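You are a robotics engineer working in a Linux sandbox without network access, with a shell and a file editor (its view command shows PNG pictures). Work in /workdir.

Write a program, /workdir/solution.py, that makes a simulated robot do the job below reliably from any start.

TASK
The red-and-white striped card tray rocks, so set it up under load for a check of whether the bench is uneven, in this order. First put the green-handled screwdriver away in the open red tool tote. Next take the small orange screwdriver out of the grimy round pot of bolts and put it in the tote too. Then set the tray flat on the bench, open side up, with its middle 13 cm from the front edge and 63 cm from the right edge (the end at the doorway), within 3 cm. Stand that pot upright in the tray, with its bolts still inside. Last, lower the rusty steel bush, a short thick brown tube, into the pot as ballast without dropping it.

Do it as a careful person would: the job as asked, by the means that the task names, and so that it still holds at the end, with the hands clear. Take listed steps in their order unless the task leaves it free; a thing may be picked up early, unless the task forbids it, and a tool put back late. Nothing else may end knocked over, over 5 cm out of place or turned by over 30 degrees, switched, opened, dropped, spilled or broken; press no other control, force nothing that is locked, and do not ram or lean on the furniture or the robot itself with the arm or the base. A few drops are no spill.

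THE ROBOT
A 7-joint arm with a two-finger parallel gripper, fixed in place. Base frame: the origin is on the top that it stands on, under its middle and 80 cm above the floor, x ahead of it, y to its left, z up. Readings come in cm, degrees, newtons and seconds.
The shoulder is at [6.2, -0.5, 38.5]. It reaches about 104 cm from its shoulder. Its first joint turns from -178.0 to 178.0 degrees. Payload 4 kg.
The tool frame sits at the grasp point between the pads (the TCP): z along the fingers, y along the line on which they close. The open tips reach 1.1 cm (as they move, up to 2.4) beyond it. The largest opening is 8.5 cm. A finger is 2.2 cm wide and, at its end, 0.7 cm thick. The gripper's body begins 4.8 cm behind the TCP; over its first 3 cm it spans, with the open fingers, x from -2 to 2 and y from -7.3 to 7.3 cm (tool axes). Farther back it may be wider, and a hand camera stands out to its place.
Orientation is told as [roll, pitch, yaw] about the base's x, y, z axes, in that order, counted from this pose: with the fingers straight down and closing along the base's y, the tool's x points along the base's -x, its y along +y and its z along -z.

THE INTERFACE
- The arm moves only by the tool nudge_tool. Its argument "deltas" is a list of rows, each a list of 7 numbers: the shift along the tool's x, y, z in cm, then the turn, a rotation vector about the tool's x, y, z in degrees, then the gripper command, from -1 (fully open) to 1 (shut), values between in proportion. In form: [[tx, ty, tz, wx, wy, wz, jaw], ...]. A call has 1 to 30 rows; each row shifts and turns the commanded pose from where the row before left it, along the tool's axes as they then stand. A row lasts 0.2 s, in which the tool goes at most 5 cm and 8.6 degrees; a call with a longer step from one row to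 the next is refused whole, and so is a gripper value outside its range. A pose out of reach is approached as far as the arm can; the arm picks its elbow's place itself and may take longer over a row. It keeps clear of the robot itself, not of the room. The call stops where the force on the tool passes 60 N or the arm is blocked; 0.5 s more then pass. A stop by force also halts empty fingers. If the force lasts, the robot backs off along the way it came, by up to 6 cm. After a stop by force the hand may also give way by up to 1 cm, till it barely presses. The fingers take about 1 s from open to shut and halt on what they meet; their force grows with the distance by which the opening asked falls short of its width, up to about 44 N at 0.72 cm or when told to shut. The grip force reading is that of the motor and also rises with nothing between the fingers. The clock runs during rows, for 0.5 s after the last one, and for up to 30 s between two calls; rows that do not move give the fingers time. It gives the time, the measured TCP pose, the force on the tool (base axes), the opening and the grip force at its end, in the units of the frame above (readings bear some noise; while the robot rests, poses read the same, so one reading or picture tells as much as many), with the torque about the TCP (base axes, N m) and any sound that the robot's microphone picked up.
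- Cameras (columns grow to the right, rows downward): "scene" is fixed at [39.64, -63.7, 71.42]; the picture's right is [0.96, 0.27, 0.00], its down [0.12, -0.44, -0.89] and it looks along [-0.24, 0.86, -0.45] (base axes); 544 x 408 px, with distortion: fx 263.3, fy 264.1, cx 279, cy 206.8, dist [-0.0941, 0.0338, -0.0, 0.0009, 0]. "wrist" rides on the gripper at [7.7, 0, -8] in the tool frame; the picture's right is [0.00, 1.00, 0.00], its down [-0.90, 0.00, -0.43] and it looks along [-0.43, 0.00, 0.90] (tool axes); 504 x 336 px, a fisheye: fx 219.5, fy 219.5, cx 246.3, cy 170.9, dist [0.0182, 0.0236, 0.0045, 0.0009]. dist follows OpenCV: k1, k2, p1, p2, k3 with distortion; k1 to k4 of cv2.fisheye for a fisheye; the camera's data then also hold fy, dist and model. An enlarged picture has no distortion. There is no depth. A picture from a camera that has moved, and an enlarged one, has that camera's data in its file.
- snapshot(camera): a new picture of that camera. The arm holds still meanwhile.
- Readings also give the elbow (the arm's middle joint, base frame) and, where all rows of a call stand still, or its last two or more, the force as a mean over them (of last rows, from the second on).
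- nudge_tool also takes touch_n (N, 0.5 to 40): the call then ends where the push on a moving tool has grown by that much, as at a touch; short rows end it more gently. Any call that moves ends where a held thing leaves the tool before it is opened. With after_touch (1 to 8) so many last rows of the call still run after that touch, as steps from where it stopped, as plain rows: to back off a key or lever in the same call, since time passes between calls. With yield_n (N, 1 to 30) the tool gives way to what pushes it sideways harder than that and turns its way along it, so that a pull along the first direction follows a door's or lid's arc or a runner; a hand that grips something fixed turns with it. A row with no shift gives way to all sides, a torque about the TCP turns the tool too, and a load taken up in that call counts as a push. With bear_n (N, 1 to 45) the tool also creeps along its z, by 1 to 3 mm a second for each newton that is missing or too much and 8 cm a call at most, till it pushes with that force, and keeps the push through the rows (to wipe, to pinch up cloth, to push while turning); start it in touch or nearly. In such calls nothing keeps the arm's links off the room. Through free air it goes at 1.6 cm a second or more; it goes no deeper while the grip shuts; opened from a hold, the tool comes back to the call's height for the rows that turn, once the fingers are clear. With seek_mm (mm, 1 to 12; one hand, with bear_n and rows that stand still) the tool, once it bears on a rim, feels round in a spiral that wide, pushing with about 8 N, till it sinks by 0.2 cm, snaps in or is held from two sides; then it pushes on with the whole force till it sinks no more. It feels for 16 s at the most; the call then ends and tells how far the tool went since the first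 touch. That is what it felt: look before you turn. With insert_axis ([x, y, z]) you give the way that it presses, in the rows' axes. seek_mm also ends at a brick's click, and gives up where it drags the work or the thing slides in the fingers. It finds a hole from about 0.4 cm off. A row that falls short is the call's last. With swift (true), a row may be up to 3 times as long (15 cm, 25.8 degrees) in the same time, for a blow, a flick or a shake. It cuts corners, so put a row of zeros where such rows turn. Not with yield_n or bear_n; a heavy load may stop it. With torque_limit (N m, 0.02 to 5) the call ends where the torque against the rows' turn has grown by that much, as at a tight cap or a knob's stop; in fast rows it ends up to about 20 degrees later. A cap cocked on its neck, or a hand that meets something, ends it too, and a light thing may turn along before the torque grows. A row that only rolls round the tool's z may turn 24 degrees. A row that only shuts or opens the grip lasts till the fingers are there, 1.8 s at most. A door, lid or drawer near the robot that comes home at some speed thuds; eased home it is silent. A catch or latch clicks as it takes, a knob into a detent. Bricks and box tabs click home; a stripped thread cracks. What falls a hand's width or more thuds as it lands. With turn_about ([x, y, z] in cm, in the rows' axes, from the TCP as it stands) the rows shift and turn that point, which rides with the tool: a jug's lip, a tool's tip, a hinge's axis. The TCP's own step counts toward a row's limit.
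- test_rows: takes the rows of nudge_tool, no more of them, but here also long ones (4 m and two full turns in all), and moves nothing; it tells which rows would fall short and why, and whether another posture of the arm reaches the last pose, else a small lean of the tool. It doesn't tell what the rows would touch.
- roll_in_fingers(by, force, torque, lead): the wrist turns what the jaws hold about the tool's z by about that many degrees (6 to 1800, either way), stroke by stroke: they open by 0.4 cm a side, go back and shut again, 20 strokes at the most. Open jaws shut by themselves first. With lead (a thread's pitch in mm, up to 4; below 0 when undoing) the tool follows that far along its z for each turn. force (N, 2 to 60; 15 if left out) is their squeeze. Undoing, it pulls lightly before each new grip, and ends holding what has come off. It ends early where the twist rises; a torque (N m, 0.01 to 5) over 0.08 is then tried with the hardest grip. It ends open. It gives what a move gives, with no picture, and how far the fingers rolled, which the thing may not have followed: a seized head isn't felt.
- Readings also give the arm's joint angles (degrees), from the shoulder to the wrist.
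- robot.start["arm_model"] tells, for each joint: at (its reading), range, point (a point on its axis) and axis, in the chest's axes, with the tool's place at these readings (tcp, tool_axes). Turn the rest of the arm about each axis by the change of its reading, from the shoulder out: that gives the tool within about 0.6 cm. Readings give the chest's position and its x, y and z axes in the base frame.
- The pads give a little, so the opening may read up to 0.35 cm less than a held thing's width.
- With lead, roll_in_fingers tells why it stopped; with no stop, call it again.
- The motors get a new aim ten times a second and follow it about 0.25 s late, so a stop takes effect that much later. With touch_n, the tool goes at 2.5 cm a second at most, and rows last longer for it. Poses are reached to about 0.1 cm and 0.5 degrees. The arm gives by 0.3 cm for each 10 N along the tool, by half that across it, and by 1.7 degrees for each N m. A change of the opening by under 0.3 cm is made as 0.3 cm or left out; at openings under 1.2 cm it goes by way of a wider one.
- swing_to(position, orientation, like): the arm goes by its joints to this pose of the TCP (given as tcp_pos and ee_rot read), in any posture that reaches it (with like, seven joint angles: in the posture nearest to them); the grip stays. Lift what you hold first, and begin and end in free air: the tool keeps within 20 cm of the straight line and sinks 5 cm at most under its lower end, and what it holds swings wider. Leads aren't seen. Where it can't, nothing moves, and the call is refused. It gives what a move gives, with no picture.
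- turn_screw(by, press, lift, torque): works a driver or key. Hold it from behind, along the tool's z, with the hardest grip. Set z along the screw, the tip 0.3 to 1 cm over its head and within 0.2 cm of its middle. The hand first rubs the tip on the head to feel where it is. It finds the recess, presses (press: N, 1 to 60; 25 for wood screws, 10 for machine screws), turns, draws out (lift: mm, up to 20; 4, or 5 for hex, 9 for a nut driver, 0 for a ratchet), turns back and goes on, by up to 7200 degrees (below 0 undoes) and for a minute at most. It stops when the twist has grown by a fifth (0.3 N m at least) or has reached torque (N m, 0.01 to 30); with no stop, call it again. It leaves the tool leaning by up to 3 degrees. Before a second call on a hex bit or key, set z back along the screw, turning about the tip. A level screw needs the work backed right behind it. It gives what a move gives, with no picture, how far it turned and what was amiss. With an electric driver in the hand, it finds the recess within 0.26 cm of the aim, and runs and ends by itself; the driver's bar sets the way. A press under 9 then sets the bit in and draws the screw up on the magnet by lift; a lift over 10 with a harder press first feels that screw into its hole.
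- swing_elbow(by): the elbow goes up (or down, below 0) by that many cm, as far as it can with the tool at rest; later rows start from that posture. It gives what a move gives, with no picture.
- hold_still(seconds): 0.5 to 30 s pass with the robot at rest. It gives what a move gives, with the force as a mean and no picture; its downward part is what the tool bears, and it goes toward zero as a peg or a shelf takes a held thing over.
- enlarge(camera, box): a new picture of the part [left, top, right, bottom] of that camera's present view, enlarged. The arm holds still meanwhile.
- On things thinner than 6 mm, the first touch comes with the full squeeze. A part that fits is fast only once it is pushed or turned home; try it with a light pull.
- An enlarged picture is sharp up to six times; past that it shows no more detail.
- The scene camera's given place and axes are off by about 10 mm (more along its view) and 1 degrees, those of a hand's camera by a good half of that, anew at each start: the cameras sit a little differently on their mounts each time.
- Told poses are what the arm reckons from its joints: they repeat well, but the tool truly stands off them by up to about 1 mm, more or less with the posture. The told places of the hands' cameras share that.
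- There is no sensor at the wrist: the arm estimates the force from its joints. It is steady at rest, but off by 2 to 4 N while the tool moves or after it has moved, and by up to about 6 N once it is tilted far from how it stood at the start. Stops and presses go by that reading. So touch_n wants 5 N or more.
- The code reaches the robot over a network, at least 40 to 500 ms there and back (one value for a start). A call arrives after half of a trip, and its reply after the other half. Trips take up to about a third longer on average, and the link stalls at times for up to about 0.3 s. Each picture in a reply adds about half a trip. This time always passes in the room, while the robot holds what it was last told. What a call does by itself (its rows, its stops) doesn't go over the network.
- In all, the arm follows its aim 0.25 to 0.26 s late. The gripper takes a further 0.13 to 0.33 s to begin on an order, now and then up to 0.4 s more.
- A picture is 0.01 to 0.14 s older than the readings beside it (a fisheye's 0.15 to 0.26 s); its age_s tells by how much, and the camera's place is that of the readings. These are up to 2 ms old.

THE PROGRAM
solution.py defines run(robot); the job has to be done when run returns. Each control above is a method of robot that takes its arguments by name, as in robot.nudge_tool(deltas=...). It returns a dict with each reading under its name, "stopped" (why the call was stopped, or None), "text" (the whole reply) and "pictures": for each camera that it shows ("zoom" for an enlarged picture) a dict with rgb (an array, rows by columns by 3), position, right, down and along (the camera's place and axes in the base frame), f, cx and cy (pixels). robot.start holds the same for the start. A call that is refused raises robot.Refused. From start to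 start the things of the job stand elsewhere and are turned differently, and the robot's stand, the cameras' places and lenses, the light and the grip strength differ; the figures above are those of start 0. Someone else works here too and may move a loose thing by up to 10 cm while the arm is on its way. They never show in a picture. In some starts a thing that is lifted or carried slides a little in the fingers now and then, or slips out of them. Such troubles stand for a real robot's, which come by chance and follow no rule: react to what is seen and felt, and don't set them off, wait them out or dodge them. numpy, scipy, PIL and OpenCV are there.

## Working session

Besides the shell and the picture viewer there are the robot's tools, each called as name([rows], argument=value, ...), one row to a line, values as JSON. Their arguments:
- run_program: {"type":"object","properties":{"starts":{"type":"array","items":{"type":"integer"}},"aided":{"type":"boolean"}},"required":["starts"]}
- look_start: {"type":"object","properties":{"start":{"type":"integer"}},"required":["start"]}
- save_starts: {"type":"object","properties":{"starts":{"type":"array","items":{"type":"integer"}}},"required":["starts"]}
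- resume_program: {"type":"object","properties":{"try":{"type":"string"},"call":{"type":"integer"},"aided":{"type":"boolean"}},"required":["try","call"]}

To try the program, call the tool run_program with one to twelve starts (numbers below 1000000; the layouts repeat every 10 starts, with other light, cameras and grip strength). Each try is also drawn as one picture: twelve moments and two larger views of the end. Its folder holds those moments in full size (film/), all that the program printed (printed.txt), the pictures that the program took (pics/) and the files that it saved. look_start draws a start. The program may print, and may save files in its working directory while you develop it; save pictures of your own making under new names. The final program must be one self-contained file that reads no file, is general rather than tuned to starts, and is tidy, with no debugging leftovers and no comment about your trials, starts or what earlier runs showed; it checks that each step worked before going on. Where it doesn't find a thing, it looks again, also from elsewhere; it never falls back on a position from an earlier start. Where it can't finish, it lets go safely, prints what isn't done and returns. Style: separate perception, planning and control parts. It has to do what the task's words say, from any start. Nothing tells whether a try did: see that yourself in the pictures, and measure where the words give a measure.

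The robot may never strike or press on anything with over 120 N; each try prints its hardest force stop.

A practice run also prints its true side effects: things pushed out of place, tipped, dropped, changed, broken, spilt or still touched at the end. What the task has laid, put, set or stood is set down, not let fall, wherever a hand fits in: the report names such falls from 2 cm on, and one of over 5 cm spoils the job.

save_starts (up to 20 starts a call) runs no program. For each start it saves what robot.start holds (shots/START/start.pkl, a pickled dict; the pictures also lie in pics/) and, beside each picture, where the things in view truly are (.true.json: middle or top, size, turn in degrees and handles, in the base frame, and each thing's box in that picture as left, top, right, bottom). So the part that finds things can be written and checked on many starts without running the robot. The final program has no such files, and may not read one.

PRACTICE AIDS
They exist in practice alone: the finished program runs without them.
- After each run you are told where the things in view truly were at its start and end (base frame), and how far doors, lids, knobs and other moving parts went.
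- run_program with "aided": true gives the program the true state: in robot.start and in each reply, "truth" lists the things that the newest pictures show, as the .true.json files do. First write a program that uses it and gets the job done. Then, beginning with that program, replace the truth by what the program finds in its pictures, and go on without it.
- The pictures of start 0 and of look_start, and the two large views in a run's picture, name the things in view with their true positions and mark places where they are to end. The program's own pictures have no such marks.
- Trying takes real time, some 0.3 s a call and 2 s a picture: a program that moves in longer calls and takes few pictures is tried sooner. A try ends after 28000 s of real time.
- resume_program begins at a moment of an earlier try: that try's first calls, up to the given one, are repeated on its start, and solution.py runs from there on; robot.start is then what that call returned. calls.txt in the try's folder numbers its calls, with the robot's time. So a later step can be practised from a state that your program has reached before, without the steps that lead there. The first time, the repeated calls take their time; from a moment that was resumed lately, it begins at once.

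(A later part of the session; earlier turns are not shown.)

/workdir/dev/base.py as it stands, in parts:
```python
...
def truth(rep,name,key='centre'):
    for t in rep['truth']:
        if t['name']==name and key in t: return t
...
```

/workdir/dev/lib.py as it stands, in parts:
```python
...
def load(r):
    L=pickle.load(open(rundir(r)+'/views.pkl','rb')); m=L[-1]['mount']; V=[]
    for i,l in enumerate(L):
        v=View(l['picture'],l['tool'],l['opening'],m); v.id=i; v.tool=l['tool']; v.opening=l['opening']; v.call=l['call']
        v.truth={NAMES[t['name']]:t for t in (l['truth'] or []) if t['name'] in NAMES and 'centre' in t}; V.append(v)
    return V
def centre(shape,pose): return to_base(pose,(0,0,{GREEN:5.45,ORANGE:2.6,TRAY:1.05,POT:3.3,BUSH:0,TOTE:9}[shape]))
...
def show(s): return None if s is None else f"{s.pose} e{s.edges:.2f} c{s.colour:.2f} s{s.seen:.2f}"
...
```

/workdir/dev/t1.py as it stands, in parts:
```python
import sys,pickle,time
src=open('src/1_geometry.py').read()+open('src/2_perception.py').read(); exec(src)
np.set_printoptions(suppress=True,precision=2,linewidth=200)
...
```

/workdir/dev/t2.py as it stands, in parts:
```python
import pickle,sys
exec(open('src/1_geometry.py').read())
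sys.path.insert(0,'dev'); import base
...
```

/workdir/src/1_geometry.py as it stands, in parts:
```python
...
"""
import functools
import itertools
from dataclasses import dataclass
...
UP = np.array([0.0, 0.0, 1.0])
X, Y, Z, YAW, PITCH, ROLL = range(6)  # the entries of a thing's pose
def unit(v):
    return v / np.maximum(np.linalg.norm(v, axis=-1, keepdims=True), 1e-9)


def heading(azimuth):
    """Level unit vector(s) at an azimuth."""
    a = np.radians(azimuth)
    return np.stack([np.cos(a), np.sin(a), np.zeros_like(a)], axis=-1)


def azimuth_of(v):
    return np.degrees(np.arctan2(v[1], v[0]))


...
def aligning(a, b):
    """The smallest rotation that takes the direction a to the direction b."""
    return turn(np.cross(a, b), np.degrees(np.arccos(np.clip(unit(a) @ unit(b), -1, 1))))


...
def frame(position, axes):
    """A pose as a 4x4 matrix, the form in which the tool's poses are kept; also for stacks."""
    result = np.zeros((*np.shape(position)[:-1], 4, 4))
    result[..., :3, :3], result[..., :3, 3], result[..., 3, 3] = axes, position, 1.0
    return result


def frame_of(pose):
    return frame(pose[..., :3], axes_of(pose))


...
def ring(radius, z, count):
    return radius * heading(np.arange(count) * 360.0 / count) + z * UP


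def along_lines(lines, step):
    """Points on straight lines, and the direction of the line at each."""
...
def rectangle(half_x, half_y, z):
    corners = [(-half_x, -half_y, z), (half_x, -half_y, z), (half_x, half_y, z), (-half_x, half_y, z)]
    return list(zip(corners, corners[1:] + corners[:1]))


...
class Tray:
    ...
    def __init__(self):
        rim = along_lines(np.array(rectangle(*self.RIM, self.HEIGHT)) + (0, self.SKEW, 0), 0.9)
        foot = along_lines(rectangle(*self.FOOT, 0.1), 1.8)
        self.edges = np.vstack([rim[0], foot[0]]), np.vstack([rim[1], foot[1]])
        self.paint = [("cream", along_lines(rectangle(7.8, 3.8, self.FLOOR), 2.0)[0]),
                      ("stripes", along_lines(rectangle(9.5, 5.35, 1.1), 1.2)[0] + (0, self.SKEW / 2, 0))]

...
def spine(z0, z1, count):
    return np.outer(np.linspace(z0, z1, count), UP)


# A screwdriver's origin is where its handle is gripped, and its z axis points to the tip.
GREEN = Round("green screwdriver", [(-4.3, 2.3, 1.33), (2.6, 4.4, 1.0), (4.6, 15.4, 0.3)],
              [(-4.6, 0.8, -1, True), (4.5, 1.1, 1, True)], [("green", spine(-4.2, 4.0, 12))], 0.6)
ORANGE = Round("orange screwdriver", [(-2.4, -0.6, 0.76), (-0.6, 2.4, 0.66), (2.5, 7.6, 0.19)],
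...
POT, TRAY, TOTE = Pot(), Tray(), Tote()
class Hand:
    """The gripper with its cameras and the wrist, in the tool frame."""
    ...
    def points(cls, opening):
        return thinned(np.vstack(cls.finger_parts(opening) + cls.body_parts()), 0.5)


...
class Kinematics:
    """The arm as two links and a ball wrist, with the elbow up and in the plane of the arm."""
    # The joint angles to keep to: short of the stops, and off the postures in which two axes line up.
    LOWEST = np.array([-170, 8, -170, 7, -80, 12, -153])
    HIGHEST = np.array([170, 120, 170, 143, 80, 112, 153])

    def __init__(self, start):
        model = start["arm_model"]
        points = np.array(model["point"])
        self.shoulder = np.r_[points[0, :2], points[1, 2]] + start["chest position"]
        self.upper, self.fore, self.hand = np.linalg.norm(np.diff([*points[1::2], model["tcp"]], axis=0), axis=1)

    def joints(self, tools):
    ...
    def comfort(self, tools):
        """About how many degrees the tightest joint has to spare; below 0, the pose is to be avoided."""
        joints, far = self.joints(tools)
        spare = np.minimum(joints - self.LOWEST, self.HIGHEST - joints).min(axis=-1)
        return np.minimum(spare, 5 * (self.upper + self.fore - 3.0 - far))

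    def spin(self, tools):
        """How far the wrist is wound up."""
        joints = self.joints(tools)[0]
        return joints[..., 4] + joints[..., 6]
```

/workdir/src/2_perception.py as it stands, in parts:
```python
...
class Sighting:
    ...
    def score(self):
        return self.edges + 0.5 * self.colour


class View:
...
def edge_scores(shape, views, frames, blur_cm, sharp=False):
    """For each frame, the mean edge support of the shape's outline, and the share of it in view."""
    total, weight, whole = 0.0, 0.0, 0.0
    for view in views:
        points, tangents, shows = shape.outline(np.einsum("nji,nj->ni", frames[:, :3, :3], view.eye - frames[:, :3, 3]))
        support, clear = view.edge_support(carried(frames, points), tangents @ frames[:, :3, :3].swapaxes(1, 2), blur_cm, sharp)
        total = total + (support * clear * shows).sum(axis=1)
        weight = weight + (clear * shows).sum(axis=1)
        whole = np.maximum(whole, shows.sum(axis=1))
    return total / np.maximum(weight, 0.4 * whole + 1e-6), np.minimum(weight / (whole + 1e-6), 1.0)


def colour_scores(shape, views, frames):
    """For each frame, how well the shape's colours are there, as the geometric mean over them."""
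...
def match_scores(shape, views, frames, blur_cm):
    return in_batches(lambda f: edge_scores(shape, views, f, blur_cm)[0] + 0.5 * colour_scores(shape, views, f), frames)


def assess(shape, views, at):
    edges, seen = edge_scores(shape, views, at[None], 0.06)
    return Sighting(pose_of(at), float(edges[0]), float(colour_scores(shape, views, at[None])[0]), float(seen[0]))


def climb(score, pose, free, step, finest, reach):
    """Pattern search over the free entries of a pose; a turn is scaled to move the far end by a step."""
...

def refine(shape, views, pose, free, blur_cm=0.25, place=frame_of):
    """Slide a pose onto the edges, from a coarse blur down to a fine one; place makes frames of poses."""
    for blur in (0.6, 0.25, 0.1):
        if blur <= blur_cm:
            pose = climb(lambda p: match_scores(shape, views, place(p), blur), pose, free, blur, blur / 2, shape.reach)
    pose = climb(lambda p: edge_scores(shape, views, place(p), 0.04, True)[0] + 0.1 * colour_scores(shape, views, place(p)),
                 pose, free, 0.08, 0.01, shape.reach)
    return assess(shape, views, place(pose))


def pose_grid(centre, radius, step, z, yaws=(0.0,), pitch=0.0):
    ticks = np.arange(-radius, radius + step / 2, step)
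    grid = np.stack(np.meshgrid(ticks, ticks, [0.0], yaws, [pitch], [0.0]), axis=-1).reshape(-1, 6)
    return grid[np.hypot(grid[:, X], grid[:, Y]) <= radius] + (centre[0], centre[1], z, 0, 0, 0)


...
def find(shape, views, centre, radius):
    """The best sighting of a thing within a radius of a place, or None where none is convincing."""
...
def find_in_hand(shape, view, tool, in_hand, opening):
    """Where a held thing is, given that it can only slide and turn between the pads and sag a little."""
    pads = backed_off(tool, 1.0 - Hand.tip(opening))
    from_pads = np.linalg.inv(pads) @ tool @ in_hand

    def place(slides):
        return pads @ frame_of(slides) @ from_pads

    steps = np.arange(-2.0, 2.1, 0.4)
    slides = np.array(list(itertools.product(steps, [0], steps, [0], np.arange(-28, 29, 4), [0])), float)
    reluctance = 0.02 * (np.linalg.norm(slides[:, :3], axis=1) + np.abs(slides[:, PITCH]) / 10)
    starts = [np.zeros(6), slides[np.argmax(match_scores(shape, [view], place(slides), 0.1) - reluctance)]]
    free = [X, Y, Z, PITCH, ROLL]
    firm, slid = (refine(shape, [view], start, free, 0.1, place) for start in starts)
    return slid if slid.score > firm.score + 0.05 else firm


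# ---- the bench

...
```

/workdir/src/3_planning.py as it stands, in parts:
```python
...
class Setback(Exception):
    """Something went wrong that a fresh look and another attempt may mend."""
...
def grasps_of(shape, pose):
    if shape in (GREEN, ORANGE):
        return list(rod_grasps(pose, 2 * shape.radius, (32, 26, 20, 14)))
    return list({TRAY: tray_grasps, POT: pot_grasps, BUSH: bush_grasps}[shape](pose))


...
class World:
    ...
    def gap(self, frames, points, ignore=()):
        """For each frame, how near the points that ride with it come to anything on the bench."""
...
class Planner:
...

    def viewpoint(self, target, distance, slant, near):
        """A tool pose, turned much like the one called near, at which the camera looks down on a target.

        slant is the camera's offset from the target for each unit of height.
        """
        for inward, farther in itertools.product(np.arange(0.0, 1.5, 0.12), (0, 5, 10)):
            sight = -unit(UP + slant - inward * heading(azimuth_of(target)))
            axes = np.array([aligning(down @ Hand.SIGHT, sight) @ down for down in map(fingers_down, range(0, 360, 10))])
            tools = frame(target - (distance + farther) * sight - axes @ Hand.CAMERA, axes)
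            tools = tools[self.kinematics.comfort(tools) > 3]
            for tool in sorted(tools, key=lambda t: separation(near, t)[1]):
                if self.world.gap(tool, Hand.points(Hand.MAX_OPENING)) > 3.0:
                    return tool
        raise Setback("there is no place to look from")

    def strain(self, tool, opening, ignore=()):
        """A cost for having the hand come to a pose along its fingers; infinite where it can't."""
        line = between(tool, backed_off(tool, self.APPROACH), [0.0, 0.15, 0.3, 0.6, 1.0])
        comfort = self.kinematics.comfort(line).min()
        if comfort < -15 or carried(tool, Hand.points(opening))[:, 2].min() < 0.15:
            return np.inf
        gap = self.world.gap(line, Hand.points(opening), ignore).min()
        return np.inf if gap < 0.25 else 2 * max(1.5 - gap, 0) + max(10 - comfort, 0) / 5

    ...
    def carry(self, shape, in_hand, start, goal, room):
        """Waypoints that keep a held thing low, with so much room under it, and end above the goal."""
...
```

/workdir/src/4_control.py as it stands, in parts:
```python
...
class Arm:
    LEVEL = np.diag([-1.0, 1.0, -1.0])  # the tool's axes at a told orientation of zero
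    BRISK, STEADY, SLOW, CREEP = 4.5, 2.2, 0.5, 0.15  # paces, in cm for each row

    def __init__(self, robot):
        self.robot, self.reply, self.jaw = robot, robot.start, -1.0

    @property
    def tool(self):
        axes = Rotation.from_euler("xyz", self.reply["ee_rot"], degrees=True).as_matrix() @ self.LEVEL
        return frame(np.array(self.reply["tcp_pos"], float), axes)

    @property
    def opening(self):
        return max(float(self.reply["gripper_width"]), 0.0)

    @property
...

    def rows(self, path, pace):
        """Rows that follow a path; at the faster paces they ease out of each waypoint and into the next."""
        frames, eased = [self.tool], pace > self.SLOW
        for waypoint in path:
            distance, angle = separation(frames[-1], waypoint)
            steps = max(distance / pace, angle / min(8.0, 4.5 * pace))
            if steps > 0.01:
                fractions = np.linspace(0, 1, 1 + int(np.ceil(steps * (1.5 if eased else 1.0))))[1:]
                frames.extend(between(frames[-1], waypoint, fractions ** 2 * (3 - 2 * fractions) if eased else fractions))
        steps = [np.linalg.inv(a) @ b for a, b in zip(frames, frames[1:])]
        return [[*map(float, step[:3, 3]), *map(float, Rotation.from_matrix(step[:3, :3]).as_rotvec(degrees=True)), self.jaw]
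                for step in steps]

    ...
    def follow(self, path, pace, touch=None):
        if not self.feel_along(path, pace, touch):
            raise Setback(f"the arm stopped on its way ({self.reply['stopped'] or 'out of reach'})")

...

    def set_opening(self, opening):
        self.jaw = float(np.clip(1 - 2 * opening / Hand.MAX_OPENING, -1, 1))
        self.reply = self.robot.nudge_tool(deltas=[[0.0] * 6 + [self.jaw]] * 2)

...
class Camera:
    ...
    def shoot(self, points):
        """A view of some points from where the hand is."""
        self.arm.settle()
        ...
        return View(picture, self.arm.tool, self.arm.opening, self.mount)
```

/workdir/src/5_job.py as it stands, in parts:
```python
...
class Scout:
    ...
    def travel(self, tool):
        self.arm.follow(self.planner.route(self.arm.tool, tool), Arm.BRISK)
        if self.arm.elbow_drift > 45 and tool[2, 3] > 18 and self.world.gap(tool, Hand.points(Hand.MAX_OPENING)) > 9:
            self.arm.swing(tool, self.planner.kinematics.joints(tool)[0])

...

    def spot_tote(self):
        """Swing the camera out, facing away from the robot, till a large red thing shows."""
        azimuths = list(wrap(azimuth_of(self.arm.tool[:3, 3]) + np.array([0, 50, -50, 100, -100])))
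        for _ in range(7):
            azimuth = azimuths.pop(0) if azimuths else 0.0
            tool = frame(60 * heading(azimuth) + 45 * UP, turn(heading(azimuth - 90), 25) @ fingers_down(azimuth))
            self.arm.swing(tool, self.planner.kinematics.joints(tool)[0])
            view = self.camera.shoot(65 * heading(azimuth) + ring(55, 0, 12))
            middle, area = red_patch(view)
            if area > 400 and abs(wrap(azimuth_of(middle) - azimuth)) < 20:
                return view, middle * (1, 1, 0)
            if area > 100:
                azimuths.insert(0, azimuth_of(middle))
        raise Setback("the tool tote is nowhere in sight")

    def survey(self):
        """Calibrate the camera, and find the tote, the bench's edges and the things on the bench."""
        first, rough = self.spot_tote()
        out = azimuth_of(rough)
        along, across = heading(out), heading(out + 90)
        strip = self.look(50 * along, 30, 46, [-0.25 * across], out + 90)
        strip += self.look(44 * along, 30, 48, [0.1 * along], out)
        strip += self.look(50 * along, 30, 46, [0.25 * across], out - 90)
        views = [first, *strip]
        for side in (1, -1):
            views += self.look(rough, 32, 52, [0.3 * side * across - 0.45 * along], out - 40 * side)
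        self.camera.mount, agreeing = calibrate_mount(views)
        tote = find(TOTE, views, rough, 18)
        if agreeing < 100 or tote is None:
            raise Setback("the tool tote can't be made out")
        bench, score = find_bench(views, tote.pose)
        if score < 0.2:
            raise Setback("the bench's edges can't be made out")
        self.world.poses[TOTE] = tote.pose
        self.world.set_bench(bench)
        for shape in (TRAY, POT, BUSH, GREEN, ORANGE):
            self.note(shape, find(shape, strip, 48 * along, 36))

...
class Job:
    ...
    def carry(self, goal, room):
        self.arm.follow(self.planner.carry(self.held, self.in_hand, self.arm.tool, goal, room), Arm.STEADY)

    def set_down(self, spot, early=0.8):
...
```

View /workdir/view/a.png

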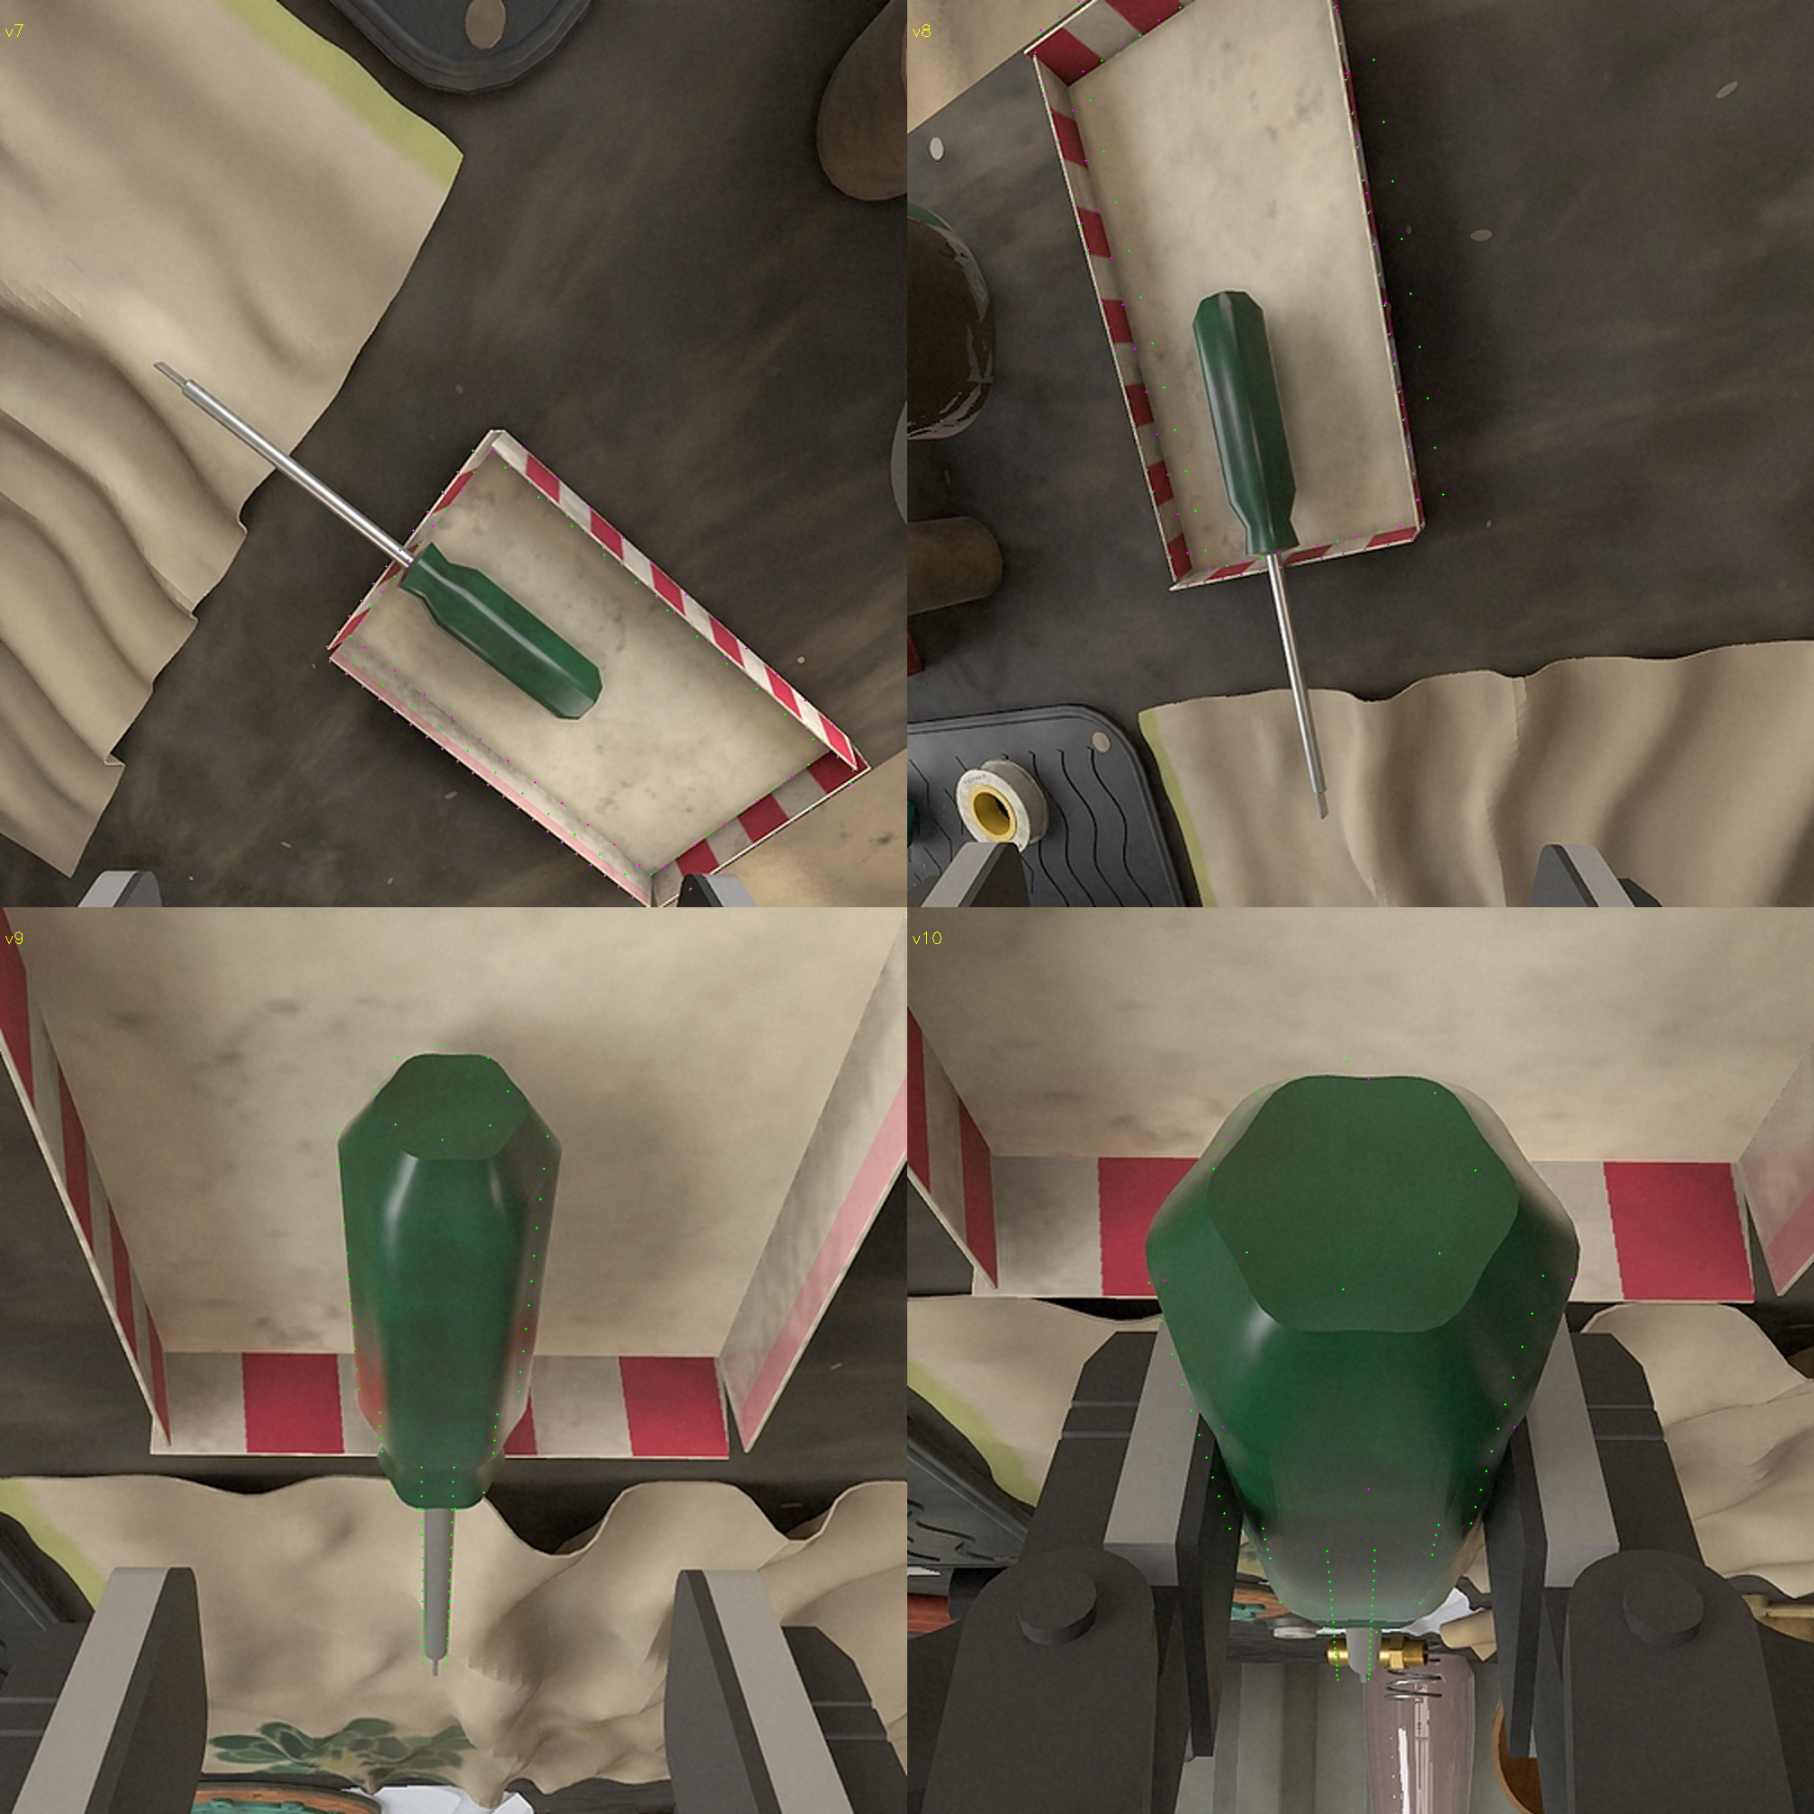

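```bash
cd /workdir; python3 - <<'EOF'
s=open('src/1_geometry.py').read()
s=s.replace("LOWEST = np.array([-170, 8, -170, 7, -80, 12, -153])","LOWEST = np.array([-170, 2, -170, 7, -80, 12, -150])").replace("HIGHEST = np.array([170, 120, 170, 143, 80, 112, 153])","HIGHEST = np.array([170, 120, 170, 143, 80, 112, 150])")
s=s.replace("foot = along_lines(rectangle(*self.FOOT, 0.1), 1.8)","foot = along_lines(rectangle(*self.FOOT, 0.1), 0.9)")
s=s.replace('''[(-4.3, 2.3, 1.33), (2.6, 4.4, 1.0), (4.6, 15.4, 0.3)],
              [(-4.6, 0.8, -1, True), (4.5, 1.1, 1, True)], [("green", spine(-4.2, 4.0, 12))], 0.6)''','''[(-4.3, 2.3, 1.3), (2.6, 4.4, 1.0), (4.6, 15.4, 0.28)],
              [(-4.8, 0.87, -1, True), (4.3, 1.1, 1, True)], [("green", spine(-4.2, 4.0, 12))], 0.4)''')
open('src/1_geometry.py','w').write(s)
s=open('src/2_perception.py').read()
s=s.replace('''    return total / np.maximum(weight, 0.4 * whole + 1e-6), np.minimum(weight / (whole + 1e-6), 1.0)''','''    return total / np.maximum(weight, 0.38 * shows.shape[1]), np.minimum(weight / (whole + 1e-6), 1.0)''')
a=s.index("def refine("); b=s.index("def pose_grid")
s=s[:a]+'''def refine(shape, views, pose, free, blur_cm=0.25, place=frame_of, doubt=lambda poses: 0.0):
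    """Slide a pose onto the edges, from a coarse blur down to a fine one.

    place makes frames of poses, and doubt gives what unlikely poses lose of their score.
    """
    def fine_scores(poses):
        frames = place(poses)
        return edge_scores(shape, views, frames, 0.04, True)[0] + 0.1 * colour_scores(shape, views, frames) - 4 * doubt(poses)

    for blur in (0.6, 0.25, 0.1):
        if blur <= blur_cm:
            pose = climb(lambda p: match_scores(shape, views, place(p), blur) - doubt(p), pose, free, blur, blur / 2, shape.reach)
    return assess(shape, views, place(climb(fine_scores, pose, free, 0.08, 0.01, shape.reach)))


'''+s[b:]
a=s.index("    steps = np.arange(-2.0, 2.1, 0.4)"); b=s.index("# ---- the bench")
s=s[:a]+'''    def doubt(slides):
        return 0.05 * np.linalg.norm(slides * (1, 3, 1, 0, 0.1, 0.1), axis=1)

    steps = np.arange(-2.0, 2.1, 0.4)
    slides = np.array(list(itertools.product(steps, [0], steps, [0], np.arange(-28, 29, 4), [0])), float)
    starts = [np.zeros(6), slides[np.argmax(match_scores(shape, [view], place(slides), 0.1) - doubt(slides))]]
    firm, slid = (refine(shape, [view], start, [X, Y, Z, PITCH, ROLL], 0.1, place, doubt) for start in starts)
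    return slid if slid.score > firm.score + 0.1 else firm


'''+s[b:]
open('src/2_perception.py','w').write(s)
s=open('src/3_planning.py').read()
a=s.index("    def viewpoint("); b=s.index("    def strain(")
s=s[:a]+'''    def viewpoint(self, target, distance, slant, spin):
        """A tool pose, with the wrist wound up by about spin, at which the camera looks down on a target.

        slant is the camera's offset from the target for each unit of height; it gives way to the arm's reach.
        """
        tools, costs = [], []
        for inward in np.arange(-0.36, 1.3, 0.12):
            sight = -unit(UP + slant - inward * heading(azimuth_of(target)))
            axes = np.array([aligning(down @ Hand.SIGHT, sight) @ down for down in map(fingers_down, range(0, 360, 10))])
            for farther in (0, 5, 10):
                tools.extend(frame(target - (distance + farther) * sight - axes @ Hand.CAMERA, axes))
                costs.extend([500 * abs(inward) + 15 * farther] * len(axes))
        tools = np.array(tools)
        costs = np.array(costs) + np.abs(self.kinematics.spin(tools) - spin)
        order = np.argsort(costs)
        for tool in tools[order[self.kinematics.comfort(tools)[order] > 5]]:
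            if self.world.gap(tool, Hand.points(Hand.MAX_OPENING)) > 3.0:
                return tool
        raise Setback("there is no place to look from")

'''+s[b:]
open('src/3_planning.py','w').write(s)
s=open('src/4_control.py').read()
a=s.index("    @property\n    def elbow_drift"); b=s.index("    def rows(")
s=s[:a]+s[b:]
s=s.replace('''    def set_opening''','''    def right_elbow(self):
        """Bring the elbow back up where it has drifted to a side; that is defined once the upper arm leans."""
        lean, drift = self.reply["joint angles"][1:3]
        if lean > 15 and 12 < abs(drift) < 90:
            with contextlib.suppress(self.robot.Refused):
                self.reply = self.robot.swing_elbow(by=25.0)

    def set_opening''')
open('src/4_control.py','w').write(s)
s=open('src/1_geometry.py').read()
s=s.replace("import functools\n","import contextlib\nimport functools\n")
open('src/1_geometry.py','w').write(s)
s=open('src/5_job.py').read()
a=s.index("        if self.arm.elbow_drift > 45"); b=s.index("    def spot_tote")
s=s[:a]+'''        self.arm.right_elbow()

    def look(self, target, span, distance, slants, spin=None):
        """Views of a round patch of the bench, one at each slant."""
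        views = []
        for slant in slants:
            now = self.planner.kinematics.spin(self.arm.tool)
            self.travel(self.planner.viewpoint(target, distance, slant, np.clip(now, -90, 90) if spin is None else spin))
            views.append(self.camera.shoot(target + ring(span, 0, 12)))
        return views

'''+s[b:]
s=s.replace("[-0.25 * across], out + 90)","[-0.25 * across], 100)").replace("[0.1 * along], out)","[0.1 * along], 0)").replace("[0.25 * across], out - 90)","[0.25 * across], -100)").replace("- 0.45 * along], out - 40 * side)","- 0.45 * along], -50 * side)")
s=s.replace('''        self.arm.follow(self.planner.carry(self.held, self.in_hand, self.arm.tool, goal, room), Arm.STEADY)
''','''        for waypoint in self.planner.carry(self.held, self.in_hand, self.arm.tool, goal, room):
            self.arm.follow([waypoint], Arm.STEADY)
            self.arm.right_elbow()
''')
open('src/5_job.py','w').write(s)
s=open('src/4_control.py').read()
open('src/4_control.py','w').write(s)
EOF
sed -i 's/r\[.joint angles.\]\[2\]},{r\[.joint angles.\]\[6\]}/r['"'"'joint angles'"'"'][1]},{r['"'"'joint angles'"'"'][2]},{r['"'"'joint angles'"'"'][6]}/; s/q3,7/q/' dev/tail.py; grep -n "joint angles" dev/tail.py
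cat > /tmp/a.py <<'EOF'
exec(open('/workdir/dev/lib.py').read().split("if __name__")[0])
V=load('007')
T=[(TRAY,[41.48,-.56,0,-89.85,0,0]),(TRAY,[42.4,-.6,0,90,0,0])]
for t in T: print(show(refine(TRAY,V[7:9],np.array(t[1],float),[X,Y,YAW],0.1)),show(refine(TRAY,V[2:5],np.array(t[1],float),[X,Y,YAW],0.1)))
s=find(GREEN,V[7:9],np.array([42,4,2.]),10); print(show(s),centre(GREEN,s.pose))
g=[g for g in grasps_of(GREEN,s.pose)][0]; ih=np.linalg.inv(g.tool)@frame_of(s.pose)
r=find_in_hand(GREEN,V[10],V[10].tool,ih,2.4); print(show(r),centre(GREEN,r.pose),V[10].truth[GREEN])
EOF
python3 /tmp/a.py; dev/build.sh
```

```text
32:                _log(f"   #{_ST['n']} {name[:5]} {len(k.get('deltas', []))} {k.get('touch_n', '')} t{r['time']} p{r['tcp_pos']} r{r['ee_rot']} F{r['force']} w{r['gripper_width']}/{r['gripper_force']} q {r['joint angles'][1]},{r['joint angles'][2]},{r['joint angles'][6]}", r["stopped"] or "", r.get("sound") or r.get("sounds") or "")
[ 41.59  -0.57   0.   -89.75   0.     0.  ] e0.67 c0.49 s1.00 [ 41.47  -0.52   0.   -89.95   0.     0.  ] e0.80 c0.55 s1.00
[42.48 -0.55  0.   90.1   0.    0.  ] e0.80 c0.41 s1.00 [42.44 -0.52  0.   90.1   0.    0.  ] e0.72 c0.53 s1.00
[42.41  4.33  2.14 90.47 85.18  0.  ] e0.85 c0.99 s1.00 [42.36  9.76  2.6 ]
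[42.43  4.16  5.52 89.75 82.75  0.  ] e0.30 c0.71 s0.74 [42.45  9.57  6.21] {'name': 'green screwdriver', 'centre': [42.4, 9.4, 5.4], 'size': [20.1, 2.4, 2.8], 'yaw': 91.0, 'tilt': 3, 'foot_top_z': [3.4, 7.4]}
1597 solution.py
```

run_program(starts=[1], aided=true)

```text
start 1: the program ran to its end; ended at 522 s after 293 calls; force stops 0; side effects: none; picture: runs/008_start1/film.png
truly, at the start (base frame, cm): green screwdriver middle [42.4, 9.4, 2.5], turned 90.0 degrees; open red tool tote middle [88.0, 1.0, 9.0], turned 0.0 degrees; small orange screwdriver middle [59.1, -5.0, 3.1], turned 15.0 degrees; striped card tray middle [42.4, -0.6, 1.1], turned 90.0 degrees; bench front strip top [47.0, 1.0, 0.0], turned 0.0 degrees; grimy bolt pot middle [59.0, -5.0, 3.3], turned 0.0 degrees; striped card tray top [42.4, -0.6, 0.2], turned 90.0 degrees; rusty steel bush middle [61.0, 5.5, 3.3], turned 165.0 degrees
truly, at the end (base frame, cm): green screwdriver middle [85.4, 1.3, 1.5], turned 67.0 degrees; open red tool tote middle [88.0, 1.0, 9.0], turned 0.0 degrees; small orange screwdriver middle [78.9, 1.5, 0.9], turned 19.0 degrees; striped card tray middle [47.1, 1.4, 1.0], turned 90.0 degrees; grimy bolt pot middle [46.9, 1.1, 3.7], turned 34.0 degrees; rusty steel bush middle [48.0, 1.7, 4.6], turned 148.0 degrees; black knurled idle screw middle [68.0, 25.7, 11.2], turned -102.0 degrees; teal solenoid coil middle [75.2, 19.5, 2.5], turned -35.0 degrees; hex key middle [88.1, 17.5, 0.7], turned 2.0 degrees; knurled coil nut middle [81.0, 25.5, 1.2], turned 0.0 degrees; thread tape spool middle [64.0, 19.5, 1.3], turned 10.0 degrees; black-lidded gas reducer middle [66.7, 33.3, 5.8], turned -102.0 degrees; 19 mm spanner middle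 [93.7, 30.5, 0.9], turned 3.0 degrees; bottle cap middle [78.5, 50.5, 22.3], turned 0.0 degrees; ball pein hammer middle [89.8, 40.6, 1.6], turned 0.0 degrees; water bottle middle [78.5, 50.5, 11.3], turned 0.0 degrees
truly, parts that move: probe rod slides from -85 (shut) to 0 (open) mm: -0 at the start, -0 to -0 on the way, -0 at the end
t).do()
    ~~~~~~~~~~~~~^^
  File "solution.py", line 1503, in do
    if step():
       ~~~~^^
  File "solution.py", line 1572, in g
    try: r = f(s, *a, **k)
             ~^^^^^^^^^^^^
  File "solution.py", line 1487, in lower_bush
    pot, bush = self.world.poses[POT], self.scout.locate(BUSH)
                                       ~~~~~~~~~~~~~~~~~^^^^^^
  File "solution.py", line 1572, in g
    try: r = f(s, *a, **k)
             ~^^^^^^^^^^^^
  File "solution.py", line 1351, in locate
    raise Setback(f"the {shape.name} can't be found")
<run_path>.Setback: the steel bush can't be found
```

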